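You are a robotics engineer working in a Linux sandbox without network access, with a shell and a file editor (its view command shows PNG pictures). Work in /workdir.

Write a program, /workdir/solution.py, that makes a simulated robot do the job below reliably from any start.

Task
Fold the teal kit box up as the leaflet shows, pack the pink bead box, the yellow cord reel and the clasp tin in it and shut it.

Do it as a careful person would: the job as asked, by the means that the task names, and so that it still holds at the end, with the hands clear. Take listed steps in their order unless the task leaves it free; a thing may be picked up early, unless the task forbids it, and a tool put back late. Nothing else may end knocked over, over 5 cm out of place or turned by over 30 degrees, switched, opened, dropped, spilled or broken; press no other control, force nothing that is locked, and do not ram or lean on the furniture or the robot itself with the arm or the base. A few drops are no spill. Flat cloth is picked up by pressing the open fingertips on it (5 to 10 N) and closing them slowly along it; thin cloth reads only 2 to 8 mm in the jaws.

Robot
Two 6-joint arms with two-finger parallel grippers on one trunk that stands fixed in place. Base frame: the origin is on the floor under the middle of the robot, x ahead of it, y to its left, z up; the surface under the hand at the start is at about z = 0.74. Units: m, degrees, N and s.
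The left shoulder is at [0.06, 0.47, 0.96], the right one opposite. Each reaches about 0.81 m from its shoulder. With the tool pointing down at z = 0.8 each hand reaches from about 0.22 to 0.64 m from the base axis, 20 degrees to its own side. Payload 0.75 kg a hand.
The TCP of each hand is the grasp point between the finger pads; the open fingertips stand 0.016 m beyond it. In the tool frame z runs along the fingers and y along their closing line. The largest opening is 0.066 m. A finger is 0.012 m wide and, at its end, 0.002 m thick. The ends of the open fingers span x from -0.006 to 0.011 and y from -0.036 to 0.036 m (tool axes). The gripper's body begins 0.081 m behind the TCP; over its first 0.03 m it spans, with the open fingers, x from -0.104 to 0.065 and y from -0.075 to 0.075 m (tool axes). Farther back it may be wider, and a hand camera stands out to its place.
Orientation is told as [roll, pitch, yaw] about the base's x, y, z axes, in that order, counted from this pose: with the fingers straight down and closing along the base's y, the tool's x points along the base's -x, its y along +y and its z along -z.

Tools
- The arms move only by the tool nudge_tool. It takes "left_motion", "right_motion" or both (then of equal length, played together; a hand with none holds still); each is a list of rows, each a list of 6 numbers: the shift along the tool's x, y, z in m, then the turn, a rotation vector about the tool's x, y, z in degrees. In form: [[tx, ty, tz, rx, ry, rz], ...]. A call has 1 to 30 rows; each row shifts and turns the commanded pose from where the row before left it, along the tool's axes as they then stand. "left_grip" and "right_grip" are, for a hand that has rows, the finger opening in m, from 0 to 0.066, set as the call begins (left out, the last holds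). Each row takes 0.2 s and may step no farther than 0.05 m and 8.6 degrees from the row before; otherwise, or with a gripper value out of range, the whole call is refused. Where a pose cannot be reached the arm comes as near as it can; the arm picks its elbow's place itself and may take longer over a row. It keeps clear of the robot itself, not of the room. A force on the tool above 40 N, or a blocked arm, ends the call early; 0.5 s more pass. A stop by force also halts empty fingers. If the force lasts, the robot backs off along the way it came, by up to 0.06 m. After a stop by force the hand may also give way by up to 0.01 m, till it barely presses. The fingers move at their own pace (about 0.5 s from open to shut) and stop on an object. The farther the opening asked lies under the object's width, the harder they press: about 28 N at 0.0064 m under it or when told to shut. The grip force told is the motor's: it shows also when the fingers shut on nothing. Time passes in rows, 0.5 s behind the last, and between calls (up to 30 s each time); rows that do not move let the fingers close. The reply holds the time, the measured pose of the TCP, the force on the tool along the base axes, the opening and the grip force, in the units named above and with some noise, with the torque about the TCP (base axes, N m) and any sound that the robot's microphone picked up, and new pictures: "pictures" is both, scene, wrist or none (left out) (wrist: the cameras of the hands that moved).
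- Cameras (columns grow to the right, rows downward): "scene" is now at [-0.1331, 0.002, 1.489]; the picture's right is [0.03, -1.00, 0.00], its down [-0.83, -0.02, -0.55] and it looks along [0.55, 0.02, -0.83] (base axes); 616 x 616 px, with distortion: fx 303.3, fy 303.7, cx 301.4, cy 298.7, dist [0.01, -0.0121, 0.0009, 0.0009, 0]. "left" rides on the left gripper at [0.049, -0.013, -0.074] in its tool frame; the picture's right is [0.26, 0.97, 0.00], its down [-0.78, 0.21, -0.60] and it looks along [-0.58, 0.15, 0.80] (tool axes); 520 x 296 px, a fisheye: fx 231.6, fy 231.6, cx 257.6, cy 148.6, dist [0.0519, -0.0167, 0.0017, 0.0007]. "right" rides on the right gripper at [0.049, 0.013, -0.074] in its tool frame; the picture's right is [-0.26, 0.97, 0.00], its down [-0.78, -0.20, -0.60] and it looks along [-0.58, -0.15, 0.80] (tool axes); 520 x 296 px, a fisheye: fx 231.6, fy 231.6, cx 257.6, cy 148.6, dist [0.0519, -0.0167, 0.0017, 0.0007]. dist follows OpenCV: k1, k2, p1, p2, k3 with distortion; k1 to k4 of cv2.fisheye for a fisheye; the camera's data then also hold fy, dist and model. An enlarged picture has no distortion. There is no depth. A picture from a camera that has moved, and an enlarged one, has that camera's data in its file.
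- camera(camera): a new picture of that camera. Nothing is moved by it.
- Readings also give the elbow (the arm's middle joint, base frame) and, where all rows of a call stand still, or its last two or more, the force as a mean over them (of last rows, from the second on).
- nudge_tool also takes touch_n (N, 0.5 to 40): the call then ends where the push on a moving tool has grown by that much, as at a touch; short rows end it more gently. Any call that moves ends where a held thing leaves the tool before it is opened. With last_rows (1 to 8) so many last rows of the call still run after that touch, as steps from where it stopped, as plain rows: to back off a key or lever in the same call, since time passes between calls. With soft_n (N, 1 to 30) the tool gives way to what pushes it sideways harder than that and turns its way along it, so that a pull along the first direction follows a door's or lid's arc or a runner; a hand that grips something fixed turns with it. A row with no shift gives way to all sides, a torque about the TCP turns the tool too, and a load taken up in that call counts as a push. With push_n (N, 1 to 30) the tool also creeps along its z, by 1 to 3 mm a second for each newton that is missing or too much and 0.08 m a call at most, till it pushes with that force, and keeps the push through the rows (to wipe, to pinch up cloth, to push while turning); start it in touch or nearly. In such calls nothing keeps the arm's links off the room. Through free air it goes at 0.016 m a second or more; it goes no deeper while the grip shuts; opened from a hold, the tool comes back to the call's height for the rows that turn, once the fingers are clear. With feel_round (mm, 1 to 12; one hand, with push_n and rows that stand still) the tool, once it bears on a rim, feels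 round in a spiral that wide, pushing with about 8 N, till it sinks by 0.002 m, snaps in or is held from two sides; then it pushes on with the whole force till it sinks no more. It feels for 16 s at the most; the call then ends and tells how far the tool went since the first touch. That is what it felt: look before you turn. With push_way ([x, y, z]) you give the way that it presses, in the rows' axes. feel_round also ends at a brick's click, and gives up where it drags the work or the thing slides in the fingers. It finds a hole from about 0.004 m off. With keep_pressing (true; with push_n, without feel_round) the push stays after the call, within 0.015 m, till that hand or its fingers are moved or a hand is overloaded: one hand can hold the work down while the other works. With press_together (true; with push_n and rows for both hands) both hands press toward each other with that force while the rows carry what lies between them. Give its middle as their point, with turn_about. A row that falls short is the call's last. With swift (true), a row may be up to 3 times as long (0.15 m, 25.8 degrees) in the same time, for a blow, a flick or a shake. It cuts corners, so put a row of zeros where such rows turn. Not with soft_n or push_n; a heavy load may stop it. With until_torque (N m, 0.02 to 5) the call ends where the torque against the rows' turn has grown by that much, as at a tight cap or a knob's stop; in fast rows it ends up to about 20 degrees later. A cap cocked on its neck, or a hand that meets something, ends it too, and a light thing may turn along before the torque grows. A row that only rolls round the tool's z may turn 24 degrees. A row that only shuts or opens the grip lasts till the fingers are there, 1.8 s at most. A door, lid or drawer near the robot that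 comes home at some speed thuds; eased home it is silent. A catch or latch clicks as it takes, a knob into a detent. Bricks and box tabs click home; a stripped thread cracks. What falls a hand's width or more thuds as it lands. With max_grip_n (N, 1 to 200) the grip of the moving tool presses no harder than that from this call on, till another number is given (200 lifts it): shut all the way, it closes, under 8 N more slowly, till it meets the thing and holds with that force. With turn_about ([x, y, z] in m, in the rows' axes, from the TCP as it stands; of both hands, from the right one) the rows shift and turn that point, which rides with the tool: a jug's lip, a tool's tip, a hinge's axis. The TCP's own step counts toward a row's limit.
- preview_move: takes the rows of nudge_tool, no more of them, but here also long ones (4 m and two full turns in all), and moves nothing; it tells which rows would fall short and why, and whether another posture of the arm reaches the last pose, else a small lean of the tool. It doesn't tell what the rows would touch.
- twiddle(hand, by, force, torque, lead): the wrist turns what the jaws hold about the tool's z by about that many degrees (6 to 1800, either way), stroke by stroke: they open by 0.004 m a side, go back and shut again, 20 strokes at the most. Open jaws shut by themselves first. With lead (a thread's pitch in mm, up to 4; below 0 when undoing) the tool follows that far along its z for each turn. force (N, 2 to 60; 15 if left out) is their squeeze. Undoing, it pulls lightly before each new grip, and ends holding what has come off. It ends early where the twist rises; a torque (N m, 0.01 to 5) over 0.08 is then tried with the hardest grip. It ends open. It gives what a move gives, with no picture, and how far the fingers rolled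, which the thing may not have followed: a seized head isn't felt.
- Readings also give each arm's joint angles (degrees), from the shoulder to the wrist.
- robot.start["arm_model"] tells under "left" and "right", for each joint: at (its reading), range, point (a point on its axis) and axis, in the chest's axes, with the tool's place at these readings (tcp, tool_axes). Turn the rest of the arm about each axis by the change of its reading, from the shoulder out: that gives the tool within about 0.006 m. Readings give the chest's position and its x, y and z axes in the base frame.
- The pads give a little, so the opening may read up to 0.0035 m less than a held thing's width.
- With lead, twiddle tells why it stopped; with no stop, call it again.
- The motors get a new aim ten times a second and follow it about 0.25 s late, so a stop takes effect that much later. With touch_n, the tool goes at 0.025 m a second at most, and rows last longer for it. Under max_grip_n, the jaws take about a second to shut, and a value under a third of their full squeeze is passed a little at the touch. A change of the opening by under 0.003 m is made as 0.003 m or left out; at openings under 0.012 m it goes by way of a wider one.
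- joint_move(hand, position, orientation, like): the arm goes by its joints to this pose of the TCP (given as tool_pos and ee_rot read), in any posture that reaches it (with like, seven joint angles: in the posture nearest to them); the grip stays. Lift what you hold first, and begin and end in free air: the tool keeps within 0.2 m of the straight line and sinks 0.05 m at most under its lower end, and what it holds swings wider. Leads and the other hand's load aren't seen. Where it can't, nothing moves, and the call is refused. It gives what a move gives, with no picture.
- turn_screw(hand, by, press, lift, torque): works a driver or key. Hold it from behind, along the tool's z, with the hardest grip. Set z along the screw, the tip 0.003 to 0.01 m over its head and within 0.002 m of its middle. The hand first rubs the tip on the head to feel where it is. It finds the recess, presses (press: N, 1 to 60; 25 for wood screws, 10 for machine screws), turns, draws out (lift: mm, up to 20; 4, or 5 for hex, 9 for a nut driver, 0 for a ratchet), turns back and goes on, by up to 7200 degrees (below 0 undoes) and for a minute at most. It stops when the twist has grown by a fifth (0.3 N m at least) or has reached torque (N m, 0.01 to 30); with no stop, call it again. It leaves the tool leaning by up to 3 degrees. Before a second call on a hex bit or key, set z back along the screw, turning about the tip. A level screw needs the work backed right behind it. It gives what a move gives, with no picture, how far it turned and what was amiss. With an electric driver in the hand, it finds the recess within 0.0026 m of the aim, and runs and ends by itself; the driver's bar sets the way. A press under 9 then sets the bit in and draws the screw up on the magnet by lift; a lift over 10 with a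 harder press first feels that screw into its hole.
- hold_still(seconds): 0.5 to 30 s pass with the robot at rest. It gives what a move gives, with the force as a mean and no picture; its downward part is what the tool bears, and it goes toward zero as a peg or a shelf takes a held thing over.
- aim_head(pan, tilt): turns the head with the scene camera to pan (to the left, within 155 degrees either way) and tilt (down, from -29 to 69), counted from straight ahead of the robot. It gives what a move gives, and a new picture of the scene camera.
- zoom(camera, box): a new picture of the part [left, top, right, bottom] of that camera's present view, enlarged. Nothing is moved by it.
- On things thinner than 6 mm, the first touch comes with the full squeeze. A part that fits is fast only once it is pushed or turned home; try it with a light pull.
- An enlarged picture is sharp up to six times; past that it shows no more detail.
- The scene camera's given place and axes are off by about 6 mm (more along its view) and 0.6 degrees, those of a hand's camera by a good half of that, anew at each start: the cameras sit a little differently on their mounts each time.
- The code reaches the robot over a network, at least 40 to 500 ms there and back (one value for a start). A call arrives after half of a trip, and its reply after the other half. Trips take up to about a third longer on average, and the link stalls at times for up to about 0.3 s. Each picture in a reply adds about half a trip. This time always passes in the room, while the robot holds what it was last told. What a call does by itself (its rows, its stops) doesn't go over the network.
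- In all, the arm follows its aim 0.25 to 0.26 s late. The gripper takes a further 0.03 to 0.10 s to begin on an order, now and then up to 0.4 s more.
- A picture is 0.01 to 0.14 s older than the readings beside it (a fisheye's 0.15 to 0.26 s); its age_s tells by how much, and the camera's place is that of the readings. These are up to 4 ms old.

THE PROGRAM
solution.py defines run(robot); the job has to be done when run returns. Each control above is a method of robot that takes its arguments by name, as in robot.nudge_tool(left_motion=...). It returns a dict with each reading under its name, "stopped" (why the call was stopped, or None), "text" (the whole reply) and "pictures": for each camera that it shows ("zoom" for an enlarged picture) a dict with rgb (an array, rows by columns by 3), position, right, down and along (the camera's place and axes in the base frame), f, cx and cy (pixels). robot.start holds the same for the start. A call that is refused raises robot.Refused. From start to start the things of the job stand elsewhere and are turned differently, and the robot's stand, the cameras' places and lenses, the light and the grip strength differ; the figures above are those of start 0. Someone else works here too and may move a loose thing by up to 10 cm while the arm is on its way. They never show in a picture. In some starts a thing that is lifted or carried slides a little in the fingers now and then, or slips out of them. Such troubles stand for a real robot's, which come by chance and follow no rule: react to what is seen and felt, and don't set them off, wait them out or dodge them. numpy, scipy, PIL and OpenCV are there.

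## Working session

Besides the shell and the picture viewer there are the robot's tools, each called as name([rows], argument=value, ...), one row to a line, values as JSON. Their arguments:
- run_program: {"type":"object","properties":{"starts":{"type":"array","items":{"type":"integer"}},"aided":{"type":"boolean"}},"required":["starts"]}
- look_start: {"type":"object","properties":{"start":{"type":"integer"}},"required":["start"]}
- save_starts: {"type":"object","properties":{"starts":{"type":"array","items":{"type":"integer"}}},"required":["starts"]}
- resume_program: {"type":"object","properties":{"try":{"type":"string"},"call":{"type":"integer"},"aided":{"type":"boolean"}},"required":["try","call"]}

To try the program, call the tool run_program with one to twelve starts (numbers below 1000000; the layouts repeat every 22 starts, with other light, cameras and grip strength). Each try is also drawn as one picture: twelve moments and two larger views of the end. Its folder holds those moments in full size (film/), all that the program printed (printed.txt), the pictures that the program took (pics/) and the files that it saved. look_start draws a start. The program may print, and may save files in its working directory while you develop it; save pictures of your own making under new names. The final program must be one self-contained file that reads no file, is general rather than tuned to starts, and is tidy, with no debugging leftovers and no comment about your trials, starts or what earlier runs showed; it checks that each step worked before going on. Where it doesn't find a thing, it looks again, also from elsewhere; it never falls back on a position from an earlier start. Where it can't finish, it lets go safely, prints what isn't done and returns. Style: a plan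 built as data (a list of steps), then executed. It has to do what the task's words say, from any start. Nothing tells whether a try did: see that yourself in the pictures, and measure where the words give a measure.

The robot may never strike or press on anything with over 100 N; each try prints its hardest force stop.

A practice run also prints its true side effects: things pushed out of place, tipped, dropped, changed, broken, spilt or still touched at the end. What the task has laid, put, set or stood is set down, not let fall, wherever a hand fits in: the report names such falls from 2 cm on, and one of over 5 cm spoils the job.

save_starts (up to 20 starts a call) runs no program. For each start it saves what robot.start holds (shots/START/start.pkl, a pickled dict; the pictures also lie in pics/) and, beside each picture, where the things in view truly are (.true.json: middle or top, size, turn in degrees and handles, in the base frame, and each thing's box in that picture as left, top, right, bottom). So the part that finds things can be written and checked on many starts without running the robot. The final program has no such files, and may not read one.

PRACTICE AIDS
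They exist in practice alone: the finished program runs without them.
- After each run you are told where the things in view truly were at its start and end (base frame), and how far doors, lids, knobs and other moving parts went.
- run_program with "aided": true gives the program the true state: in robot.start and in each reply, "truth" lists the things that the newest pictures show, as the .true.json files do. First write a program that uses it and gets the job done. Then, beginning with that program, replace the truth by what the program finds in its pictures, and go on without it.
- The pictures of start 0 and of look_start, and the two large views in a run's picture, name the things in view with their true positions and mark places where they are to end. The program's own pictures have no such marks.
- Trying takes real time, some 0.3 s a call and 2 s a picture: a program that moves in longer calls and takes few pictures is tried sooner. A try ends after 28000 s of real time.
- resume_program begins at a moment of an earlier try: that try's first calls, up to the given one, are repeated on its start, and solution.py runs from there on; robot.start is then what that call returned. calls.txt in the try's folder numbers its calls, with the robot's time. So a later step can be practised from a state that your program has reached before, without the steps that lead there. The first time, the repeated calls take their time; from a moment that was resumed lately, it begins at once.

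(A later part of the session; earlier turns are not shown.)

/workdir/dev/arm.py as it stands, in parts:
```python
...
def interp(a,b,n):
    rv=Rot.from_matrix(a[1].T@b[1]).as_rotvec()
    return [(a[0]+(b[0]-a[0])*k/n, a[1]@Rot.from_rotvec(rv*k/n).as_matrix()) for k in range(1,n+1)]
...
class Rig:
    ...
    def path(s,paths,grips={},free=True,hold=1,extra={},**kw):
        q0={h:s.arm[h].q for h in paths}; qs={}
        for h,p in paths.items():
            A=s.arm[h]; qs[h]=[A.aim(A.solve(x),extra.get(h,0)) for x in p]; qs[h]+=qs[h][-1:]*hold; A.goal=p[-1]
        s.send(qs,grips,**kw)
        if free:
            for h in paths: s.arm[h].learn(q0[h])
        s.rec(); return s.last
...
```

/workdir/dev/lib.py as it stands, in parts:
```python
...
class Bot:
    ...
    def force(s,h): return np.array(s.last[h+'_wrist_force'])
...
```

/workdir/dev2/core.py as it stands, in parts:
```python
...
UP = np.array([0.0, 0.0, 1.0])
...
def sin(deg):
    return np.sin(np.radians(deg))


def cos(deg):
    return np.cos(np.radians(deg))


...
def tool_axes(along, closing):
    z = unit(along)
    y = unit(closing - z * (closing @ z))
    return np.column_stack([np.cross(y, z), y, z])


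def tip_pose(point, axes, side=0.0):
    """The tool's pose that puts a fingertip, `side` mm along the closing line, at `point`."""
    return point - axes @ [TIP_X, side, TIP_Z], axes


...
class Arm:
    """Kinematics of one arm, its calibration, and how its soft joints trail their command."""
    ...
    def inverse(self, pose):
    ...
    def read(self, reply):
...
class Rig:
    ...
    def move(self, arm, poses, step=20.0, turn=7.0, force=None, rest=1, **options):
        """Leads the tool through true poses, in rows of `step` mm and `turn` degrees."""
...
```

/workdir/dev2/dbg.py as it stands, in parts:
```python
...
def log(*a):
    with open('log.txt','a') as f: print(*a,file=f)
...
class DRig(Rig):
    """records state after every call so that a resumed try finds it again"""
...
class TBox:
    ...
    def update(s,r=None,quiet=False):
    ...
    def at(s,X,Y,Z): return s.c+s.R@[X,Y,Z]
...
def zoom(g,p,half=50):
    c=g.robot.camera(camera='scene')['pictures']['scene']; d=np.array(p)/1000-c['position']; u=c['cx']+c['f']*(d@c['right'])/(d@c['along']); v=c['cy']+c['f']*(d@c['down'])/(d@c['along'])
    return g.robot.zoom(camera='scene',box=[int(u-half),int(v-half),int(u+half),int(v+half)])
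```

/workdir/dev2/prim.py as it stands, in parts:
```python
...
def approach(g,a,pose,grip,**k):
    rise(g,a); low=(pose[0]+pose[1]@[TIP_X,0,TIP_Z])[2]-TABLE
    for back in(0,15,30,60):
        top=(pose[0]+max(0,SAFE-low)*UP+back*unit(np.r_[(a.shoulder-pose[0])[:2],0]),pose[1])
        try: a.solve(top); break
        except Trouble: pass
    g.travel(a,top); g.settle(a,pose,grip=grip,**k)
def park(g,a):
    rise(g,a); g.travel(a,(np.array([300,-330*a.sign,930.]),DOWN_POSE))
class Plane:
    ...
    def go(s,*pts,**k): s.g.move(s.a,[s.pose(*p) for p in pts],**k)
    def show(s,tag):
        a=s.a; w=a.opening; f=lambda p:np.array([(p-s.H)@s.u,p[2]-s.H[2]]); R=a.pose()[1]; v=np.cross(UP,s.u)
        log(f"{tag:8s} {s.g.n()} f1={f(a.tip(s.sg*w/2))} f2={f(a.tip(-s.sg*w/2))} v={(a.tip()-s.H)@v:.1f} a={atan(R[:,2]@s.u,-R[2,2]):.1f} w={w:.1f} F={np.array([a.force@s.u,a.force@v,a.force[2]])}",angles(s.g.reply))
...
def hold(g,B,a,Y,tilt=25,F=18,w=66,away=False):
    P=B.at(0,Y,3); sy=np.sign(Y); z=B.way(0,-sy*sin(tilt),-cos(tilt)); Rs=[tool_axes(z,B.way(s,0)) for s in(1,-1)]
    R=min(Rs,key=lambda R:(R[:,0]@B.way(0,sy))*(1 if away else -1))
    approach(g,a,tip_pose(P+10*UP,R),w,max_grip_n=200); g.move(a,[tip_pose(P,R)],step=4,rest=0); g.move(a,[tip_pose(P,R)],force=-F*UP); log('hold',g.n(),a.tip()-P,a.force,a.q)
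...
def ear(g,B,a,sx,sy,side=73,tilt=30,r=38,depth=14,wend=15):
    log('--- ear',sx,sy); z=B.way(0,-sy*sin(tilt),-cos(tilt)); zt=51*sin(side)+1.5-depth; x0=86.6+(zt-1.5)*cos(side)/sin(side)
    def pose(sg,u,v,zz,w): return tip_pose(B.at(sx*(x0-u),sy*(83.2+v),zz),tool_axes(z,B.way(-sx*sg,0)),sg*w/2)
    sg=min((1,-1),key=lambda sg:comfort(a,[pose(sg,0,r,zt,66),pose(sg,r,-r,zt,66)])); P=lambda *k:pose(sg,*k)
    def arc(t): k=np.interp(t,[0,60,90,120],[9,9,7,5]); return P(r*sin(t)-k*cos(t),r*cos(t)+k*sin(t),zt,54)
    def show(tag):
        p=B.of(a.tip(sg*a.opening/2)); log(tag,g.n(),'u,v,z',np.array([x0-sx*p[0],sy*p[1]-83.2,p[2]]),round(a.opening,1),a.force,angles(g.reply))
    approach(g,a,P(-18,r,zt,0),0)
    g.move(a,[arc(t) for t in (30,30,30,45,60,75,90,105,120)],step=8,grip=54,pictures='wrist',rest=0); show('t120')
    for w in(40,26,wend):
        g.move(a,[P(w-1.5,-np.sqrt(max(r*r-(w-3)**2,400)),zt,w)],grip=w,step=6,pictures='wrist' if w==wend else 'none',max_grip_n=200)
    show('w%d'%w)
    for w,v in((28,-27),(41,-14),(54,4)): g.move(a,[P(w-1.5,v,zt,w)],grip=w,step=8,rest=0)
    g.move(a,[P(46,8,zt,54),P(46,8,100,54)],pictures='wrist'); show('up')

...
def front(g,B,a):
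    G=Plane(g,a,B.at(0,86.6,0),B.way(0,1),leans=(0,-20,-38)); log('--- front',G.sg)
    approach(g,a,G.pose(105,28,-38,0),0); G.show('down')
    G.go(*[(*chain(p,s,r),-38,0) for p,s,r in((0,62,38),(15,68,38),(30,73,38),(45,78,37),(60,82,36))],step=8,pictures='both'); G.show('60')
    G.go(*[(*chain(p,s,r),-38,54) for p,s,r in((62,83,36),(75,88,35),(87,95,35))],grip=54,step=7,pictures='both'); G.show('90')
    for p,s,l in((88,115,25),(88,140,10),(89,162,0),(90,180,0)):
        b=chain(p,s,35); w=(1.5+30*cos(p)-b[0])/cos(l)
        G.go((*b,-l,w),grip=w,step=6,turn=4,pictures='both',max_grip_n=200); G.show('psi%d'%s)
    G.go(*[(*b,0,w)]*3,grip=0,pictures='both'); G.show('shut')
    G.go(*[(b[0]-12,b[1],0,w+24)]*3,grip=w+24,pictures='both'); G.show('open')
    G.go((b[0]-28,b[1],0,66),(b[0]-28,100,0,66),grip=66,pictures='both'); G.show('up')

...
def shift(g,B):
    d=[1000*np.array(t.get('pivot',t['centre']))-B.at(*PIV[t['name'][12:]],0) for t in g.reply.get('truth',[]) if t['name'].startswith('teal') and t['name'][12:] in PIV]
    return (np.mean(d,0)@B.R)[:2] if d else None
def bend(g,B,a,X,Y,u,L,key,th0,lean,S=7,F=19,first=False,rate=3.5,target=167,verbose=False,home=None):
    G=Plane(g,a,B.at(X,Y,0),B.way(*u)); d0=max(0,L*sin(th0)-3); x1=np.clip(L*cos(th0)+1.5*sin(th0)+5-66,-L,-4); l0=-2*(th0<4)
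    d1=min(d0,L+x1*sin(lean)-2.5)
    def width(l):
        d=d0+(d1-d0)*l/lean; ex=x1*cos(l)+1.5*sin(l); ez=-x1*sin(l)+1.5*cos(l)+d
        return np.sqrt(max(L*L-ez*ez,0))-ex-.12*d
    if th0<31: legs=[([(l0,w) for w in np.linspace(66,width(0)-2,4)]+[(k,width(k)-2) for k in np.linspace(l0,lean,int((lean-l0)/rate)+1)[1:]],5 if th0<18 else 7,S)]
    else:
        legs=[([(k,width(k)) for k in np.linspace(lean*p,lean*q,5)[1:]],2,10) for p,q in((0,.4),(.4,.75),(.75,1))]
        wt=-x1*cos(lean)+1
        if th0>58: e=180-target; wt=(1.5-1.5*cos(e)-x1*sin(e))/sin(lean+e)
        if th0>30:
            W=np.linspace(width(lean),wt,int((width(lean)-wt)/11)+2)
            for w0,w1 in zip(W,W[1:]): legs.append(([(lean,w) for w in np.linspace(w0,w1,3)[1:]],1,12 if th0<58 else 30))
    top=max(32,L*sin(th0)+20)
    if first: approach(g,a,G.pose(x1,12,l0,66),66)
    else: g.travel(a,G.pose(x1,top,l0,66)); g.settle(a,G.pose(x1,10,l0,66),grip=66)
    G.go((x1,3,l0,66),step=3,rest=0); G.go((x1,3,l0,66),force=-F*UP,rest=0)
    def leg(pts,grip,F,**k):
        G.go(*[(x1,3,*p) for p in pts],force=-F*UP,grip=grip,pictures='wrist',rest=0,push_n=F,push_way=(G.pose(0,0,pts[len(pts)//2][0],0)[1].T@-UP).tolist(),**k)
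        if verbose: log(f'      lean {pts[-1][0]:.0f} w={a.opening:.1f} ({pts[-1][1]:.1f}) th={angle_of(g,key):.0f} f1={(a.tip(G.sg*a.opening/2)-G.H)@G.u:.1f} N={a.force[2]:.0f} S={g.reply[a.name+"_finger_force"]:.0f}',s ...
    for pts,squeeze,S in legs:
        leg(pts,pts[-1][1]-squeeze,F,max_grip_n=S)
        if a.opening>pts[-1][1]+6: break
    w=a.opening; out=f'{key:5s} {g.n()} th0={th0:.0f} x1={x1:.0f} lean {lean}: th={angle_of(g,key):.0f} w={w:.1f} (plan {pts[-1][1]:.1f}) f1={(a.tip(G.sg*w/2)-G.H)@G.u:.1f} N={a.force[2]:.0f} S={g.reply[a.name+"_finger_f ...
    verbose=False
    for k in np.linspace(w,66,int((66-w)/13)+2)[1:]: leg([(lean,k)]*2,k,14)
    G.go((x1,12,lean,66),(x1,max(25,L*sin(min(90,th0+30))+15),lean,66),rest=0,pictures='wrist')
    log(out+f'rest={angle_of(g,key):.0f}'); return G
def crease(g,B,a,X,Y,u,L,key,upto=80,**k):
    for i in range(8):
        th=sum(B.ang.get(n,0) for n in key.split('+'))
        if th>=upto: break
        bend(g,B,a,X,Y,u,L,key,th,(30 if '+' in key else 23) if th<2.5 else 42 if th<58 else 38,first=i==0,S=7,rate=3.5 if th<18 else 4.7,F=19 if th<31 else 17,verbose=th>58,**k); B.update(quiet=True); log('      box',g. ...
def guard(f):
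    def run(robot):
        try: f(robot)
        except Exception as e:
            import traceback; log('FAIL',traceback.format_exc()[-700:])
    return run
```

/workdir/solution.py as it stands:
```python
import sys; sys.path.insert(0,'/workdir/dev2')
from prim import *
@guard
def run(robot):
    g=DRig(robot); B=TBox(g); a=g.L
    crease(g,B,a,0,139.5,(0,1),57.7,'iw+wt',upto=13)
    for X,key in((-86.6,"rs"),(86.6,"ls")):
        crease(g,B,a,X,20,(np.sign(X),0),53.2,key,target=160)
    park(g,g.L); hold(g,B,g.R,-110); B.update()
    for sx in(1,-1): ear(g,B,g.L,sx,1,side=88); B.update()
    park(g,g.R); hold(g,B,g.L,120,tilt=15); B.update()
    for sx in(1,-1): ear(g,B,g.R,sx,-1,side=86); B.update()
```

resume_program(try="025_start8", call=138, aided=true)

```text
start 8: the program ran to its end; ended at 337 s after 44 calls; force stops 1, the hardest at 40 N; side effects: none; picture: runs/038_start8/film.png
truly, at the start (base frame, m): teal kit box middle [0.446, 0.062, 0.741], turned 180.0 degrees; pink bead box middle [0.488, 0.357, 0.75], turned -105.0 degrees; teal kit box inside top [0.446, 0.06, 0.743], turned 180.0 degrees; yellow cord reel middle [0.666, 0.228, 0.75], turned 134.0 degrees; clasp tin middle [0.611, -0.292, 0.749], turned 34.0 degrees; teal kit box right lid wing middle [0.344, -0.163, 0.741], turned to 0.0 degrees (shut 90.0, open 0.0); teal kit box right back ear middle [0.333, -0.051, 0.741], turned to 0.0 degrees (shut 90.0, open 0.0); teal kit box lid middle [0.446, -0.16, 0.741], turned to 0.0 degrees (shut 90.0, open 0.0); teal kit box back wall middle [0.446, -0.052, 0.741], turned to -0.0 degrees (shut 90.0, open 0.0); teal kit box right front ear middle [0.333, 0.174, 0.741], turned to -0.0 degrees (shut 90.0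, open 0.0); teal kit box wall top middle [0.446, 0.205, 0.741], turned to -0.0 degrees (shut 90.0, open 0.0); teal kit box inner wall middle [0.446, 0.234, 0.741], turned to -0.0 degrees (shut 90.0, open 0.0); teal kit box front wall middle [0.446, 0.175, 0.741], turned to -0.0 degrees (shut 90.0, open 0.0); teal kit box lid flap middle [0.446, -0.263, 0.741], turned to 0.0 degrees (shut 90.0, open 0.0); teal kit box right side middle [0.333, 0.062, 0.741], turned to -0.0 degrees (shut 90.0, open 0.0); teal kit box left lid wing middle [0.549, -0.163, 0.741], turned to 0.0 degrees (shut 90.0, open 0.0)
truly, at the end (base frame, m): teal kit box middle [0.4, 0.087, 0.741], turned 178.0 degrees; pink bead box middle [0.488, 0.357, 0.75], turned -105.0 degrees; teal kit box inside top [0.4, 0.085, 0.743], turned 178.0 degrees; yellow cord reel middle [0.666, 0.228, 0.75], turned 134.0 degrees; clasp tin middle [0.611, -0.292, 0.749], turned 34.0 degrees; teal kit box right side middle [0.292, 0.092, 0.757], turned to 35.8 degrees (shut 90.0, open 0.0); teal kit box right front ear middle [0.297, 0.204, 0.757], turned to 0.0 degrees (shut 90.0, open 0.0); teal kit box right back ear middle [0.288, -0.021, 0.757], turned to 0.2 degrees (shut 90.0, open 0.0); teal kit box front wall middle [0.405, 0.2, 0.742], turned to 0.1 degrees (shut 90.0, open 0.0); teal kit box wall top middle [0.407, 0.23, 0.742], turned to 4.3 degrees (shut 90.0, open 0.0); teal kit box back wall middle [0.396, -0.026, 0.742], turned to 0.1 degrees (shut 90.0, open 0.0); teal kit box inner wall middle [0.408, 0.258, 0.75], turned to 14.1 degrees (shut 90.0, open 0.0); teal kit box left side middle [0.514, 0.082, 0.742], turned to 0.3 degrees (shut 90.0, open 0.0); teal kit box left front ear middle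 [0.518, 0.195, 0.742], turned to -0.0 degrees (shut 90.0, open 0.0); teal kit box lid flap middle [0.386, -0.237, 0.742], turned to 0.0 degrees (shut 90.0, open 0.0); teal kit box left back ear middle [0.508, -0.03, 0.742], turned to 0.4 degrees (shut 90.0, open 0.0)
truly, parts that move: teal kit box right lid wing turns from 90 (shut) to 0 (open) degrees: 0 at the start, 0 to 0 on the way, 0 at the end; teal kit box right back ear turns from 90 (shut) to 0 (open) degrees: 0 at the start, 0 to 0.2 on the way, 0.2 at the end; teal kit box lid turns from 90 (shut) to 0 (open) degrees: 0 at the start, 0 to 0 on the way, 0 at the end; teal kit box back wall turns from 90 (shut) to 0 (open) degrees: -0 at the start, -0 to 0.1 on the way, 0.1 at the end; teal kit box right front ear turns from 90 (shut) to 0 (open) degrees: -0 at the start, -0 to -0 on the way, 0 at the end; teal kit box wall top turns from 90 (shut) to 0 (open) degrees: -0 at the start, -0 to 17.8 on the way, 4.3 at the end; teal kit box inner wall turns from 90 (shut) to 0 (open) degrees: -0 at the start, -0 to 37.4 on the way, 14.1 at the end; teal kit box front wall turns from 90 (shut) to 0 (open) degrees: -0 at the start, -0.2 to 0.2 on the way, 0.1 at the end
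```

```bash
cd /workdir; dev/l | cut -c1-170
```

```text
resumed /workdir/runs/037_start8/st.pkl
box #2 [399.4  85.6] -3.0 5 
iw+wt #7 th0=0 x1=-4 lean 30: th=37 w=59.4 (plan 58.3) f1=-1.7 N=20 S=5 rest=6
      box #10 [399.4  85.7] -2.9
iw+wt #15 th0=6 x1=-4 lean 42: th=54 w=57.1 (plan 56.9) f1=-1.8 N=22 S=6 rest=18
      box #18 [399.4  86.5] -2.9
rs    #26 th0=0 x1=-8 lean 23: th=26 w=57.4 (plan 57.6) f1=-5.7 N=24 S=4 rest=7
      box #29 [397.4  87.6] -3.0
rs    #35 th0=7 x1=-8 lean 42: th=54 w=55.1 (plan 54.8) f1=-7.7 N=20 S=7 rest=24
      box #38 [397.8  87.4] -2.8
    > stopped in row 2 (left hand): the force on the tool passed its limit at 40 N (the readings are from after the stop); the commanded pose is now the measured one
FAIL grip=grip,pictures='wrist',rest=0,push_n=F,push_way=(G.pose(0,0,pts[len(pts)//2][0],0)[1].T@-UP).tolist(),**k)
    ~~~~^^^^^^^^^^^^^^^^^^^^^^^^^^^^^^^^^^^^^^^^^^^^^^^^^^^^^^^^^^^^^^^^^^^^^^^^^^^^^^^^^^^^^^^^^^^^^^^^^^^^^^^^^^^^^^^^^^^^^^^^^^^^^^^^^^^^^^^^^^^^^^^^^^^^^
  File "/workdir/dev2/prim.py", line 30, in go
    def go(s,*pts,**k): s.g.move(s.a,[s.pose(*p) for p in pts],**k)
                        ~~~~~~~~^^^^^^^^^^^^^^^^^^^^^^^^^^^^^^^^^^^
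  File "/workdir/dev2/core.py", line 239, in move
    raise Trouble(stop)
core.Trouble: stopped in row 2 (left hand): the force on the tool passed its limit at 40 N (the readings are from after the stop); the commanded pose is now the measured 
```

```bash
cd /workdir; python3 - <<'E'
s=open('dev2/prim.py').read()
s=s.replace("    for k in np.linspace(w,66,int((66-w)/13)+2)[1:]: leg([(lean,k)]*2,k,14)\n","    leg([(lean,w)]*2,None,9)\n    for k in np.linspace(w,66,int((66-w)/13)+2)[1:]: leg([(lean,k)]*2,k,9)\n")
s=s.replace("log('FAIL',traceback.format_exc()[-700:])","log('FAIL',[(f.name,f.lineno) for f in traceback.extract_tb(e.__traceback__)],repr(e)[:150])")
open('dev2/prim.py','w').write(s)
E
```

```text
(no output)
```

resume_program(try="025_start8", call=138, aided=true)

```text
start 8: the program ran to its end; ended at 366 s after 60 calls; force stops 0; side effects: kb box is still touched; kb box right side is still touched; picture: runs/039_start8/film.png
truly, at the start (base frame, m): teal kit box middle [0.446, 0.062, 0.741], turned 180.0 degrees; pink bead box middle [0.488, 0.357, 0.75], turned -105.0 degrees; teal kit box inside top [0.446, 0.06, 0.743], turned 180.0 degrees; yellow cord reel middle [0.666, 0.228, 0.75], turned 134.0 degrees; clasp tin middle [0.611, -0.292, 0.749], turned 34.0 degrees; teal kit box right lid wing middle [0.344, -0.163, 0.741], turned to 0.0 degrees (shut 90.0, open 0.0); teal kit box right back ear middle [0.333, -0.051, 0.741], turned to 0.0 degrees (shut 90.0, open 0.0); teal kit box lid middle [0.446, -0.16, 0.741], turned to 0.0 degrees (shut 90.0, open 0.0); teal kit box back wall middle [0.446, -0.052, 0.741], turned to -0.0 degrees (shut 90.0, open 0.0); teal kit box right front ear middle [0.333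, 0.174, 0.741], turned to -0.0 degrees (shut 90.0, open 0.0); teal kit box wall top middle [0.446, 0.205, 0.741], turned to -0.0 degrees (shut 90.0, open 0.0); teal kit box inner wall middle [0.446, 0.234, 0.741], turned to -0.0 degrees (shut 90.0, open 0.0); teal kit box front wall middle [0.446, 0.175, 0.741], turned to -0.0 degrees (shut 90.0, open 0.0); teal kit box lid flap middle [0.446, -0.263, 0.741], turned to 0.0 degrees (shut 90.0, open 0.0); teal kit box right side middle [0.333, 0.062, 0.741], turned to -0.0 degrees (shut 90.0, open 0.0); teal kit box left lid wing middle [0.549, -0.163, 0.741], turned to 0.0 degrees (shut 90.0, open 0.0)
truly, at the end (base frame, m): teal kit box middle [0.427, 0.066, 0.741], turned 175.0 degrees; teal kit box inside top [0.427, 0.065, 0.743], turned 175.0 degrees; yellow cord reel middle [0.666, 0.228, 0.75], turned 134.0 degrees; clasp tin middle [0.611, -0.292, 0.749], turned 34.0 degrees; teal kit box right side middle [0.345, 0.073, 0.768], turned to 97.5 degrees (shut 90.0, open 0.0); teal kit box right front ear middle [0.354, 0.186, 0.768], turned to -0.0 degrees (shut 90.0, open 0.0); teal kit box front wall middle [0.437, 0.179, 0.742], turned to 0.1 degrees (shut 90.0, open 0.0); teal kit box right back ear middle [0.335, -0.039, 0.768], turned to 0.1 degrees (shut 90.0, open 0.0); teal kit box wall top middle [0.44, 0.209, 0.742], turned to 4.4 degrees (shut 90.0, open 0.0); teal kit box back wall middle [0.418, -0.047, 0.741], turned to 0.1 degrees (shut 90.0, open 0.0); teal kit box inner wall middle [0.442, 0.237, 0.751], turned to 15.3 degrees (shut 90.0, open 0.0); teal kit box left side middle [0.54, 0.057, 0.742], turned to 0.2 degrees (shut 90.0, open 0.0); teal kit box left front ear middle [0.55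, 0.169, 0.742], turned to 0.1 degrees (shut 90.0, open 0.0); teal kit box lid flap middle [0.4, -0.257, 0.742], turned to 0.0 degrees (shut 90.0, open 0.0); teal kit box left back ear middle [0.53, -0.055, 0.742], turned to 0.3 degrees (shut 90.0, open 0.0); teal kit box right lid wing middle [0.306, -0.149, 0.742], turned to 0.0 degrees (shut 90.0, open 0.0)
truly, parts that move: teal kit box right lid wing turns from 90 (shut) to 0 (open) degrees: 0 at the start, 0 to 0 on the way, 0 at the end; teal kit box right back ear turns from 90 (shut) to 0 (open) degrees: 0 at the start, 0 to 0.2 on the way, 0.1 at the end; teal kit box lid turns from 90 (shut) to 0 (open) degrees: 0 at the start, 0 to 0 on the way, 0 at the end; teal kit box back wall turns from 90 (shut) to 0 (open) degrees: -0 at the start, -0 to 0.1 on the way, 0.1 at the end; teal kit box right front ear turns from 90 (shut) to 0 (open) degrees: -0 at the start, -0 to -0 on the way, -0 at the end; teal kit box wall top turns from 90 (shut) to 0 (open) degrees: -0 at the start, -0 to 17.8 on the way, 4.4 at the end; teal kit box inner wall turns from 90 (shut) to 0 (open) degrees: -0 at the start, -0 to 38.5 on the way, 15.3 at the end; teal kit box front wall turns from 90 (shut) to 0 (open) degrees: -0 at the start, -0.2 to 0.2 on the way, 0.1 at the end
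```

```bash
cd /workdir; dev/l | cut -c1-170
```

```text
resumed /workdir/runs/038_start8/st.pkl
box #2 [399.4  85.6] -3.0 5 
iw+wt #7 th0=0 x1=-4 lean 30: th=37 w=59.4 (plan 58.3) f1=-1.7 N=20 S=5 rest=6
      box #11 [399.6  82.5] -3.0
    > stopped in row 2 (left hand): the held thing left the tool; the commanded pose is now the measured one
iw+wt #16 th0=6 x1=-4 lean 42: th=55 w=57.0 (plan 56.9) f1=-2.5 N=22 S=7 rest=20
      box #21 [400.8  73.3] -3.3
rs    #28 th0=0 x1=-8 lean 23: th=28 w=59.2 (plan 57.6) f1=-8.8 N=16 S=5 rest=9
      box #32 [403.   72.8] -3.3
    > stopped in row 2 (left hand): the held thing left the tool; the commanded pose is now the measured one
rs    #37 th0=9 x1=-8 lean 42: th=55 w=53.4 (plan 54.2) f1=-6.4 N=24 S=7 rest=26
      box #42 [412.  70.] -4.0
rs    #49 th0=26 x1=-12 lean 42: th=76 w=47.8 (plan 48.1) f1=-10.5 N=19 S=5 rest=38
      box #54 [425.4  67.6] -5.0
FAIL [('run', 153), ('run', 8), ('crease', 150), ('bend', 138), ('leg', 135), ('go', 30), ('move', 228), ('solve', 147)] Trouble("a pose lies beyond the left arm's joint 
```

```bash
cd /workdir; tail -2 runs/039_start8/log.txt; cat > tmp/feas.py <<'E'
import sys; sys.path.insert(0,'/workdir/dev2')
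from core import *
np.set_printoptions(precision=0,suppress=True,linewidth=200)
def pose(H,u,sg,x,z,lean,w): return tip_pose(H+u*x+UP*z,tool_axes(u*sin(lean)-UP*cos(lean),-sg*u),sg*w/2)
def q(a,p):
    try: return a.inverse(p)
    except Trouble: return np.full(6,np.nan)
for name,h,X,Y,u in(('near side','left',-86.6,20,(-1,0)),('near side','left',-86.6,-30,(-1,0)),('near side','right',-86.6,-20,(-1,0)),('near side','right',-86.6,30,(-1,0)),('far side','left',86.6,40,(1,0)),('near wing','right',-82,-236,(-1,0)),('near wing','right',-82,-205,(-1,0)),('far wing','right',82,-236,(1,0)),('flap','right',0,-303,(0,-1)),('inner','left',0,139.5,(0,1))):
  a=Arm(h); u=np.r_[u,0.]
  for x0 in(375,420):
    H=np.array([x0+X,80+Y,740.]); print(name,h,Y,x0,*[q(a,pose(H,u,1,*k)) for k in((-8,3,0,66),(-8,3,42,55),(-20,3,42,15),(-40,3,38,17))])
E
python3 tmp/feas.py
```

```text
      box #54 [425.4  67.6] -5.0
FAIL [('run', 153), ('run', 8), ('crease', 150), ('bend', 138), ('leg', 135), ('go', 30), ('move', 228), ('solve', 147)] Trouble("a pose lies beyond the left arm's joint limits [ 42.  68.  41.  25. 106. -54.]")
near side left 20 375 [ 61.  34. 102.  -0.  44. -29.] [ 46.  52.  73.  29.  87. -54.] [ 44.  58.  65.  28.  90. -54.] [ 43.  57.  63.  25.  89. -54.]
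near side left 20 420 [ 56.  37.  96.  -0.  47. -34.] [ 43.  59.  60.  27.  95. -53.] [ 41.  65.  49.  26.  99. -53.] [ 40.  66.  46.  24.  98. -52.]
near side left -30 375 [ 64.  40.  90.  -0.  50. -26.] [ 50.  60.  57.  31.  93. -47.] [ 48.  66.  47.  30.  97. -47.] [ 47.  66.  44.  27.  96. -47.]
near side left -30 420 [ 60.  43.  83.  -0.  54. -30.] [ 46.  69.  39.  30. 102. -45.] [nan nan nan nan nan nan] [nan nan nan nan nan nan]
near side right -20 375 [ 69.  58.  54.   0.  68. 159.] [nan nan nan nan nan nan] [nan nan nan nan nan nan] [nan nan nan nan nan nan]
near side right -20 420 [ 65.  63.  44.   0.  73. 155.] [nan nan nan nan nan nan] [nan nan nan nan nan nan] [nan nan nan nan nan nan]
near side right 30 375 [nan nan nan nan nan nan] [nan nan nan nan nan nan] [nan nan nan nan nan nan] [nan nan nan nan nan nan]
near side right 30 420 [nan nan nan nan nan nan] [nan nan nan nan nan nan] [nan nan nan nan nan nan] [nan nan nan nan nan nan]
far side left 40 375 [ 39.  54.  61.  -0.  65. 129.] [  52.   41.   98.  -71.   34. -159.] [  55.   41.  102.  -75.   34. -151.] [  56.   39.  103.  -68.   33. -157.]
far side left 40 420 [ 36.  64.  42.  -0.  75. 126.] [  48.   45.   90.  -66.   33. -168.] [  50.   44.   95.  -72.   33. -160.] [  51.   42.   96.  -64.   32. -166.]
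near wing right -236 375 [ 56.  28. 115.   0.  37. 146.] [ 40.  46.  86.  26.  83. 119.] [ 38.  51.  79.  25.  85. 118.] [ 38.  51.  78.  22.  84. 119.]
near wing right -236 420 [ 51.  31. 109.   0.  41. 141.] [ 37.  52.  75.  24.  89. 119.] [ 35.  57.  66.  23.  93. 119.] [ 35.  57.  64.  21.  92. 119.]
near wing right -205 375 [ 59.  31. 109.   0.  40. 149.] [ 43.  49.  80.  27.  85. 122.] [ 41.  54.  72.  26.  88. 122.] [ 40.  54.  71.  24.  87. 122.]
near wing right -205 420 [ 53.  34. 102.   0.  44. 143.] [ 40.  55.  67.  25.  92. 123.] [ 38.  61.  58.  24.  96. 123.] [ 38.  61.  55.  22.  95. 123.]
far wing right -236 375 [ 37.  50.  70.   0.  60. -53.] [ 50.  38. 105. -78.  32.  27.] [ 53.  38. 109. -82.  33.  36.] [ 54.  36. 110. -74.  31.  29.]
far wing right -236 420 [ 34.  58.  54.   0.  68. -56.] [ 46.  41.  97. -73.  30.  18.] [ 48.  41. 101. -79.  31.  27.] [ 49.  39. 103. -70.  30.  20.]
flap right -303 375 [ 35.  29. 112.   0.  39.  35.] [ 50.  49.  81. -26.  85.  60.] [ 52.  54.  74. -24.  88.  60.] [ 52.  53.  72. -22.  87.  60.]
flap right -303 420 [ 31.  34. 102.   0.  44.  31.] [ 46.  54.  70. -28.  89.  55.] [ 48.  59.  62. -27.  93.  55.] [ 49.  59.  60. -24.  91.  55.]
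inner left 139.5 375 [  36.   29.  113.   -0.   39. -144.] [  51.   48.   82.  -25.   85. -119.] [  53.   53.   74.  -24.   88. -119.] [  53.   53.   72.  -22.   87. -119.]
inner left 139.5 420 [  32.   33.  103.   -0.   43. -148.] [  47.   53.   72.  -27.   89. -124.] [  49.   58.   63.  -26.   92. -124.] [  49.   58.   61.  -24.   91. -124.]
```

```bash
cd /workdir
python3 - <<'E'
s=open('dev2/prim.py').read()
s=s.replace("    leg([(lean,w)]*2,None,9)\n    for k in np.linspace(w,66,int((66-w)/13)+2)[1:]: leg([(lean,k)]*2,k,9)\n","""    light=-(F+13-max(13,a.force[2]))*UP; G.go((x1,3,*pts[-1]),force=light,rest=0); out+=f'N={a.force[2]:.0f} '
    for k in np.linspace(w,66,int((66-w)/12)+2)[1:]: G.go((x1,3,lean,k),grip=k,force=light,rest=0)
    out+=f'N={a.force[2]:.0f} '
""")
open('dev2/prim.py','w').write(s)
E
sed -i 's/crease(g,B,a,X,20,/crease(g,B,a,X,50,/' solution.py
```

```text
(no output)
```

resume_program(try="025_start8", call=138, aided=true)

```text
start 8: the program ran to its end; ended at 385 s after 76 calls; force stops 0; side effects: kb box is still touched; kb box right side is still touched; picture: runs/040_start8/film.png
truly, at the start (base frame, m): teal kit box middle [0.446, 0.062, 0.741], turned 180.0 degrees; pink bead box middle [0.488, 0.357, 0.75], turned -105.0 degrees; teal kit box inside top [0.446, 0.06, 0.743], turned 180.0 degrees; yellow cord reel middle [0.666, 0.228, 0.75], turned 134.0 degrees; clasp tin middle [0.611, -0.292, 0.749], turned 34.0 degrees; teal kit box right lid wing middle [0.344, -0.163, 0.741], turned to 0.0 degrees (shut 90.0, open 0.0); teal kit box right back ear middle [0.333, -0.051, 0.741], turned to 0.0 degrees (shut 90.0, open 0.0); teal kit box lid middle [0.446, -0.16, 0.741], turned to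 0.0 degrees (shut 90.0, open 0.0); teal kit box back wall middle [0.446, -0.052, 0.741], turned to -0.0 degrees (shut 90.0, open 0.0); teal kit box right front ear middle [0.333, 0.174, 0.741], turned to -0.0 degrees (shut 90.0, open 0.0); teal kit box wall top middle [0.446, 0.205, 0.741], turned to -0.0 degrees (shut 90.0, open 0.0); teal kit box inner wall middle [0.446, 0.234, 0.741], turned to -0.0 degrees (shut 90.0, open 0.0); teal kit box front wall middle [0.446, 0.175, 0.741], turned to -0.0 degrees (shut 90.0, open 0.0); teal kit box lid flap middle [0.446, -0.263, 0.741], turned to 0.0 degrees (shut 90.0, open 0.0); teal kit box right side middle [0.333, 0.062, 0.741], turned to -0.0 degrees (shut 90.0, open 0.0); teal kit box left lid wing middle [0.549, -0.163, 0.741], turned to 0.0 degrees (shut 90.0, open 0.0)
truly, at the end (base frame, m): teal kit box middle [0.44, 0.063, 0.741], turned 175.0 degrees; pink bead box middle [0.488, 0.357, 0.75], turned -105.0 degrees; teal kit box inside top [0.44, 0.061, 0.743], turned 175.0 degrees; clasp tin middle [0.611, -0.292, 0.749], turned 34.0 degrees; teal kit box right side middle [0.366, 0.069, 0.765], turned to 118.0 degrees (shut 90.0, open 0.0); teal kit box right front ear middle [0.376, 0.182, 0.765], turned to 0.0 degrees (shut 90.0, open 0.0); teal kit box front wall middle [0.45, 0.176, 0.742], turned to 0.1 degrees (shut 90.0, open 0.0); teal kit box wall top middle [0.453, 0.205, 0.742], turned to 5.8 degrees (shut 90.0, open 0.0); teal kit box inner wall middle [0.455, 0.233, 0.752], turned to 14.9 degrees (shut 90.0, open 0.0); teal kit box right back ear middle [0.356, -0.043, 0.765], turned to 0.2 degrees (shut 90.0, open 0.0); teal kit box back wall middle [0.43, -0.05, 0.741], turned to 0.0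 degrees (shut 90.0, open 0.0); teal kit box left side middle [0.553, 0.053, 0.742], turned to 0.2 degrees (shut 90.0, open 0.0); teal kit box left front ear middle [0.563, 0.165, 0.742], turned to 0.1 degrees (shut 90.0, open 0.0); teal kit box lid flap middle [0.411, -0.261, 0.742], turned to 0.0 degrees (shut 90.0, open 0.0); teal kit box left back ear middle [0.542, -0.059, 0.742], turned to 0.2 degrees (shut 90.0, open 0.0); teal kit box right lid wing middle [0.318, -0.152, 0.742], turned to 0.0 degrees (shut 90.0, open 0.0)
truly, parts that move: teal kit box right lid wing turns from 90 (shut) to 0 (open) degrees: 0 at the start, 0 to 0 on the way, 0 at the end; teal kit box right back ear turns from 90 (shut) to 0 (open) degrees: 0 at the start, 0 to 0.2 on the way, 0.2 at the end; teal kit box lid turns from 90 (shut) to 0 (open) degrees: 0 at the start, 0 to 0 on the way, 0 at the end; teal kit box back wall turns from 90 (shut) to 0 (open) degrees: -0 at the start, -0 to 0.1 on the way, 0 at the end; teal kit box right front ear turns from 90 (shut) to 0 (open) degrees: -0 at the start, -0 to -0 on the way, 0 at the end; teal kit box wall top turns from 90 (shut) to 0 (open) degrees: -0 at the start, -0 to 19.7 on the way, 5.8 at the end; teal kit box inner wall turns from 90 (shut) to 0 (open) degrees: -0 at the start, -0 to 37 on the way, 14.9 at the end; teal kit box front wall turns from 90 (shut) to 0 (open) degrees: -0 at the start, -0.2 to 0.4 on the way, 0.1 at the end
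```

```bash
cd /workdir; dev/l | cut -c1-170
```

```text
resumed /workdir/runs/039_start8/st.pkl
box #2 [399.4  85.6] -3.0 5 
iw+wt #7 th0=0 x1=-4 lean 30: th=37 w=59.6 (plan 58.3) f1=-2.1 N=19 S=5 N=11 N=12 rest=8
      box #11 [399.4  84.3] -3.1
iw+wt #16 th0=8 x1=-4 lean 42: th=57 w=56.8 (plan 56.4) f1=-2.4 N=22 S=7 N=8 N=11 rest=21
      box #20 [398.6  77.3] -3.5
rs    #26 th0=0 x1=-8 lean 23: th=27 w=55.2 (plan 57.6) f1=-4.7 N=25 S=6 N=15 N=12 rest=8
      box #30 [401.6  75.6] -3.0
    > stopped in row 1 (left hand): the held thing left the tool; the commanded pose is now the measured one
rs    #35 th0=8 x1=-8 lean 42: th=54 w=53.8 (plan 54.4) f1=-6.1 N=24 S=7 N=0 N=-0 rest=24
      box #41 [410.8  73. ] -4.0
rs    #46 th0=24 x1=-12 lean 42: th=74 w=47.8 (plan 48.8) f1=-10.3 N=18 S=7 N=11 N=12 rest=35
      box #51 [422.2  71. ] -5.1
    > stopped in row 2 (left hand): the held thing left the tool; the commanded pose is now the measured one
rs    #62 th0=35 x1=-17 lean 42: th=120 w=10.2 (plan 13.5) f1=-20.9 N=18 S=0 N=12 N=10 rest=65
      box #70 [439.   63.8] -5.3
      lean 15 w=49.0 (50.5) th=84 f1=-33.9 N=16 S=0 [-1.2  0.1]
      lean 28 w=38.2 (42.5) th=106 f1=-34.4 N=20 S=0 [-0.6 -0.3]
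      lean 38 w=32.8 (36.9) th=118 f1=-36.1 N=18 S=0 [ 1.1 -0.7]
FAIL [('run', 154), ('run', 8), ('crease', 151), ('bend', 138), ('leg', 135), ('go', 30), ('move', 228), ('solve', 147)] Trouble("a pose lies beyond the left arm's joint 
```

```bash
cd /workdir; python3 - <<'E'
s=open('dev2/prim.py').read()
i=s.index("    light=-(F+13"); j=s.index("    log(out+f'rest=")
s=s[:i]+'''    sh=lambda: '%.0f/%.0f '%(a.force[2],(shift(g,B)@u if shift(g,B) is not None else np.nan))
    out+=sh(); light=-(F+13-max(13,a.force[2]))*UP; w=min(66,w+4); G.go((x1,3,lean,w),force=light,grip=w,rest=0,pictures='wrist'); out+=sh()
    for k in np.linspace(w,66,int((64-w)/13+1)+1)[1:]: G.go((x1,3,lean,k),grip=k,force=light,rest=0,pictures='wrist'); out+=sh()
    G.go((x1,12,lean,66),(x1,max(25,L*sin(min(90,th0+30))+15),lean,66),grip=66,rest=0,pictures='wrist'); out+=sh()
'''+s[j:]
s=s.replace("    def leg(pts,grip,F,**k):","""    if home is not None and not l0:
        d=np.r_[home-B.c[:2],0]; n=np.linalg.norm(d)
        if n>6: d*=min(1,20/n); G.H=G.H+d; B.c=B.c+d; G.go((x1,3,l0,66),force=-F*UP,step=6,rest=0)
    def leg(pts,grip,F,**k):""")
open('dev2/prim.py','w').write(s)
E
sed -i 's/target=160)/target=160,home=np.array([395,85]))/' solution.py
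```

```text
(no output)
```

resume_program(try="025_start8", call=138, aided=true)

```text
start 8: the program ran to its end; ended at 611 s after 192 calls; force stops 1, the hardest at 40 N; side effects: kb box back is still touched; kb box right front ear is still touched; picture: runs/041_start8/film.png
truly, at the start (base frame, m): teal kit box middle [0.446, 0.062, 0.741], turned 180.0 degrees; pink bead box middle [0.488, 0.357, 0.75], turned -105.0 degrees; teal kit box inside top [0.446, 0.06, 0.743], turned 180.0 degrees; yellow cord reel middle [0.666, 0.228, 0.75], turned 134.0 degrees; clasp tin middle [0.611, -0.292, 0.749], turned 34.0 degrees; teal kit box right lid wing middle [0.344, -0.163, 0.741], turned to 0.0 degrees (shut 90.0, open 0.0); teal kit box right back ear middle [0.333, -0.051, 0.741], turned to 0.0 degrees (shut 90.0, open 0.0); teal kit box lid middle [0.446, -0.16, 0.741], turned to 0.0 degrees (shut 90.0, open 0.0); teal kit box back wall middle [0.446, -0.052, 0.741], turned to -0.0 degrees (shut 90.0, open 0.0); teal kit box right front ear middle [0.333, 0.174, 0.741], turned to -0.0 degrees (shut 90.0, open 0.0); teal kit box wall top middle [0.446, 0.205, 0.741], turned to -0.0 degrees (shut 90.0, open 0.0); teal kit box inner wall middle [0.446, 0.234, 0.741], turned to -0.0 degrees (shut 90.0, open 0.0); teal kit box front wall middle [0.446, 0.175, 0.741], turned to -0.0 degrees (shut 90.0, open 0.0); teal kit box lid flap middle [0.446, -0.263, 0.741], turned to 0.0 degrees (shut 90.0, open 0.0); teal kit box right side middle [0.333, 0.062, 0.741], turned to -0.0 degrees (shut 90.0, open 0.0); teal kit box left lid wing middle [0.549, -0.163, 0.741], turned to 0.0 degrees (shut 90.0, open 0.0)
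truly, at the end (base frame, m): teal kit box middle [0.398, 0.079, 0.747], turned 178.0 degrees; pink bead box middle [0.488, 0.357, 0.75], turned -105.0 degrees; teal kit box inside top [0.398, 0.077, 0.748], turned 178.0 degrees; yellow cord reel middle [0.666, 0.228, 0.75], turned 134.0 degrees; clasp tin middle [0.611, -0.292, 0.749], turned 34.0 degrees; teal kit box back wall middle [0.395, -0.034, 0.742], turned to 2.8 degrees (shut 90.0, open 0.0); teal kit box right front ear middle [0.34, 0.187, 0.771], turned to 32.4 degrees (shut 90.0, open 0.0); teal kit box right back ear middle [0.318, -0.033, 0.765], turned to -3.3 degrees (shut 90.0, open 0.0); teal kit box left back ear middle [0.488, -0.038, 0.766], turned to -0.6 degrees (shut 90.0, open 0.0); teal kit box front wall middle [0.401, 0.191, 0.747], turned to -14.3 degrees (shut 90.0, open 0.0); teal kit box wall top middle [0.402, 0.221, 0.741], turned to 10.7 degrees (shut 90.0, open 0.0); teal kit box inner wall middle [0.403, 0.25, 0.747], turned to 12.5 degrees (shut 90.0, open 0.0); teal kit box lid middle [0.392, -0.142, 0.742], turned to 0.5 degrees (shut 90.0, open 0.0); teal kit box right side middle [0.322, 0.079, 0.771], turned to 114.0 degrees (shut 90.0, open 0.0); teal kit box left side middle [0.491, 0.075, 0.773], turned to 76.0 degrees (shut 90.0, open 0.0); teal kit box right lid wing middle [0.289, -0.143, 0.742], turned to 0.1 degrees (shut 90.0, open 0.0)
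truly, parts that move: teal kit box right lid wing turns from 90 (shut) to 0 (open) degrees: 0 at the start, 0 to 0.1 on the way, 0.1 at the end; teal kit box right back ear turns from 90 (shut) to 0 (open) degrees: 0 at the start, -14.6 to 0.2 on the way, -3.3 at the end; teal kit box lid turns from 90 (shut) to 0 (open) degrees: 0 at the start, 0 to 0.6 on the way, 0.5 at the end; teal kit box back wall turns from 90 (shut) to 0 (open) degrees: -0 at the start, -0 to 2.8 on the way, 2.8 at the end; teal kit box right front ear turns from 90 (shut) to 0 (open) degrees: -0 at the start, -14.5 to 32.6 on the way, 32.4 at the end; teal kit box wall top turns from 90 (shut) to 0 (open) degrees: -0 at the start, -0 to 19.7 on the way, 10.7 at the end; teal kit box inner wall turns from 90 (shut) to 0 (open) degrees: -0 at the start, -0 to 34.2 on the way, 12.5 at the end; teal kit box front wall turns from 90 (shut) to 0 (open) degrees: -0 at the start, -14.9 to 0.4 on the way, -14.3 at the end
```

```bash
cd /workdir; dev/l | cut -c1-170
```

```text
resumed /workdir/runs/040_start8/st.pkl
box #2 [399.4  85.6] -3.0 5 
iw+wt #7 th0=0 x1=-4 lean 30: th=37 w=59.8 (plan 58.3) f1=-2.1 N=19 S=5 19/0 14/-0 14/-0 -2/-0 rest=6
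      box #11 [399.6  85.5] -3.0
iw+wt #16 th0=6 x1=-4 lean 42: th=54 w=57.4 (plan 56.9) f1=-2.1 N=22 S=4 22/0 8/-0 10/-1 -2/-1 rest=17
      box #20 [400.1  84.6] -3.0
rs    #28 th0=0 x1=-8 lean 23: th=28 w=58.0 (plan 57.6) f1=-6.7 N=15 S=6 15/1 15/1 13/1 -2/2 rest=8
      box #32 [398.   86.4] -3.5
rs    #37 th0=8 x1=-8 lean 42: th=53 w=53.0 (plan 54.5) f1=-5.5 N=26 S=8 26/-0 10/-1 10/-3 -2/-3 rest=24
      box #41 [400.8  84.8] -3.3
rs    #46 th0=24 x1=-12 lean 42: th=74 w=48.1 (plan 48.9) f1=-9.4 N=18 S=7 18/0 14/-1 12/-4 -2/-3 rest=37
      box #50 [404.   84.2] -3.3
rs    #61 th0=37 x1=-18 lean 42: th=124 w=10.9 (plan 14.0) f1=-15.3 N=21 S=0 21/-4 10/-4 11/-8 10/-10 9/-11 9/-11 -1/-10 rest=68
      box #68 [404.6  82.6] -3.0
      lean 15 w=50.5 (51.0) th=84 f1=-37.7 N=14 S=0 [1.5 1.7]
      lean 28 w=39.5 (43.5) th=106 f1=-37.5 N=23 S=0 [1.5 1.7]
      lean 38 w=34.2 (38.8) th=118 f1=-37.5 N=19 S=0 [1.7 1.5]
      lean 38 w=28.2 (31.2) th=124 f1=-37.4 N=21 S=0 [3.8 1. ]
      lean 38 w=21.4 (23.6) th=136 f1=-36.2 N=20 S=0 [4.6 0.4]
      lean 38 w=16.6 (16.0) th=141 f1=-37.8 N=23 S=12 [ 8.1 -1. ]
rs    #79 th0=68 x1=-40 lean 38: th=141 w=16.6 (plan 16.0) f1=-37.8 N=23 S=12 23/-8 8/-11 6/-14 5/-15 5/-15 5/-15 -2/-14 rest=79
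      box #86 [409.2  82.8] -3.3
      lean 15 w=50.9 (53.8) th=94 f1=-47.9 N=18 S=0 [2.6 2.8]
      lean 28 w=44.6 (48.6) th=110 f1=-47.7 N=20 S=0 [2.7 2.6]
      lean 38 w=44.3 (47.4) th=116 f1=-48.4 N=18 S=0 [3.3 2. ]
      lean 38 w=35.0 (38.3) th=126 f1=-47.5 N=19 S=0 [4.1 2. ]
      lean 38 w=26.3 (29.2) th=140 f1=-46.7 N=21 S=3 [5.3 1.1]
      lean 38 w=21.8 (20.1) th=144 f1=-48.9 N=19 S=8 [10.1 -0.6]
rs    #97 th0=79 x1=-49 lean 38: th=144 w=21.8 (plan 20.1) f1=-48.9 N=19 S=8 19/-10 10/-11 9/-14 9/-15 9/-15 -1/-13 rest=83
      box #103 [408.4  83.6] -3.0
ls    #111 th0=0 x1=-8 lean 23: th=29 w=60.7 (plan 57.6) f1=-11.1 N=14 S=5 14/-2 18/-2 -2/-2 rest=9
      box #114 [406.4  83.6] -2.3
ls    #120 th0=9 x1=-8 lean 42: th=57 w=55.3 (plan 54.3) f1=-10.1 N=14 S=6 14/-1 14/-2 14/-2 -2/-3 rest=27
      box #124 [392.4  86.4] -0.3
ls    #129 th0=27 x1=-13 lean 42: th=82 w=47.9 (plan 47.5) f1=-16.0 N=20 S=6 20/-3 15/-3 7/-2 -2/-2 rest=41
      box #133 [390.2  87.2] 0.0
ls    #142 th0=41 x1=-20 lean 42: th=132 w=14.6 (plan 15.6) f1=-19.6 N=15 S=1 15/-1 14/-1 13/-1 12/-2 15/-2 14/-2 -2/-2 rest=70
      box #149 [388.4  87.6] 0.3
      lean 15 w=49.2 (51.5) th=91 f1=-46.0 N=18 S=0 [-6.2  2.6]
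      lean 28 w=42.0 (44.5) th=109 f1=-45.8 N=18 S=0 [-5.6  2.6]
      lean 38 w=37.7 (40.7) th=120 f1=-45.2 N=25 S=0 [-5.6  2.6]
      lean 38 w=30.4 (32.7) th=128 f1=-43.0 N=17 S=0 [-5.8  2.6]
      lean 38 w=22.8 (24.8) th=138 f1=-40.8 N=16 S=6 [-5.8  2.6]
      lean 38 w=19.2 (16.9) th=142 f1=-39.6 N=17 S=8 [-6.4  2.6]
ls    #162 th0=70 x1=-42 lean 38: th=142 w=19.2 (plan 16.9) f1=-39.6 N=17 S=8 17/-6 9/-8 12/-9 8/-9 9/-9 10/-9 -2/-9 rest=81
      box #169 [385.8  87.8] 0.7
hold #175 [-0.4  1.1  1.8] [ 1.8  2.6 16.3] [ 48.7  45.2  83.5  26.5  36.1 -65.2]
box #176 [386.5  88.9] 0.6 6 iw=12.5 ls=80.8 rbe=-3.2 rfe=-3.1 rs=82
--- ear 1 1
t120 #179 u,v,z [ 36.  -13.5  38.3] 53.9 [-4.   2.3  1.2] iw=12.5 lfe=114 ls=76.9 rbe=-3.2 rs=82 wt=4.6
w15 #182 u,v,z [ 12.1 -35.4  38.6] 13.4 [-2.8  2.8  0.3] iw=12.5 lfe=165.5 ls=85.2 rbe=-3.2 rs=82 wt=4.6
up #186 u,v,z [46.5  9.  99.2] 54.2 [ 0.   0.4 -2.6] iw=12.5 lfe=90.6 ls=81.1 rbe=-3.2 rs=82 wt=4.6
box #187 [386.6  88.8] 0.5 6 iw=12.5 lfe=90.6 ls=81.1 rbe=-3.2 rs=82 wt=4.6
--- ear -1 1
    > stopped in row 13 (left hand): the force on the tool passed its limit at 40 N (the readings are from after the stop); the commanded pose is now the measured one
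FAIL [('run', 157), ('run', 10), ('ear', 77), ('move', 239)] Trouble('stopped in row 13 (left hand): the force on the tool passed its limit at 40 N (the readings are from
```

```bash
cd /workdir
python3 - <<'E'
s=open('dev2/prim.py').read()
i=s.index("    approach(g,a,P(-18,r,zt,0),0)"); j=s.index("    for w in(40,26,wend):")
s=s[:i]+'''    dx=(zt-14)*cos(side)/sin(side)
    def low(t): k=np.interp(t,[0,50,90],[1,6,7]); q=np.interp(t,[0,90],[47,38]); return P(q*sin(t)-k*cos(t)+30+dx,q*cos(t)+k*sin(t),14,30)
    approach(g,a,P(14,47,14,30),30)
    g.move(a,[low(t) for t in (0,20,40,60,80,95)],step=9,pictures='wrist',rest=0); show('t95')
    g.move(a,[P(48,8,zt-8,30),P(40,8,zt,30)],step=9,rest=0)
    g.move(a,[arc(t) for t in (90,90,105,120)],step=8,grip=54,pictures='wrist',rest=0); show('t120')
'''+s[j:]
s=s.replace("upto=80","upto=77")
open('dev2/prim.py','w').write(s)
E
grep -n "" runs/041_start8/calls.txt | sed -n '303,316p'
cat > solution.py <<'E'
import sys; sys.path.insert(0,'/workdir/dev2')
from prim import *
@guard
def run(robot):
    g=DRig(robot); B=TBox(g); a=g.L
    for sx in(1,-1): ear(g,B,g.L,sx,1,side=81); B.update()
    park(g,g.R); hold(g,B,g.L,120,tilt=15); B.update()
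    for sx in(1,-1): ear(g,B,g.R,sx,-1,side=81); B.update()
    park(g,g.L); hold(g,B,g.R,-45,tilt=25,w=0,away=True); B.update()
    front(g,B,g.L); park(g,g.L); B.update(); zoom(g,B.at(0,40,30),60)
E
python3 - <<'E'
s=open('/workdir/dev2/prim.py').read()
s=s.replace("approach(g,a,G.pose(105,28,-38,0),0); G.show('down')\n    G.go(","approach(g,a,G.pose(122,14,-38,0),0); G.go((120,4,-38,0),step=4); G.show('down')\n    G.go((107,5,-38,0),")
s=s.replace("((0,62,38),(15,68,38),(30,73,38),(45,78,37),(60,82,36))","((12,22,45),(30,28,43),(45,33,41),(60,38,39),(72,43,38))")
s=s.replace("((62,83,36),(75,88,35),(87,95,35))","((74,44,37),(86,50,36),(88,70,35),(88,92,35))")
open('/workdir/dev2/prim.py','w').write(s)
E
```

```text
303:303 560.5 s nudge_tool
304:304 562.4 s nudge_tool
305:305 564.3 s nudge_tool
306:306 565.0 s camera
307:307 566.8 s nudge_tool
308:308 568.8 s joint_move
309:309 571.0 s joint_move
310:310 573.4 s nudge_tool
311:311 574.9 s nudge_tool
312:312 576.2 s nudge_tool
313:313 576.7 s camera
314:314 578.8 s joint_move
315:315 580.9 s nudge_tool
316:316 584.9 s nudge_tool
```

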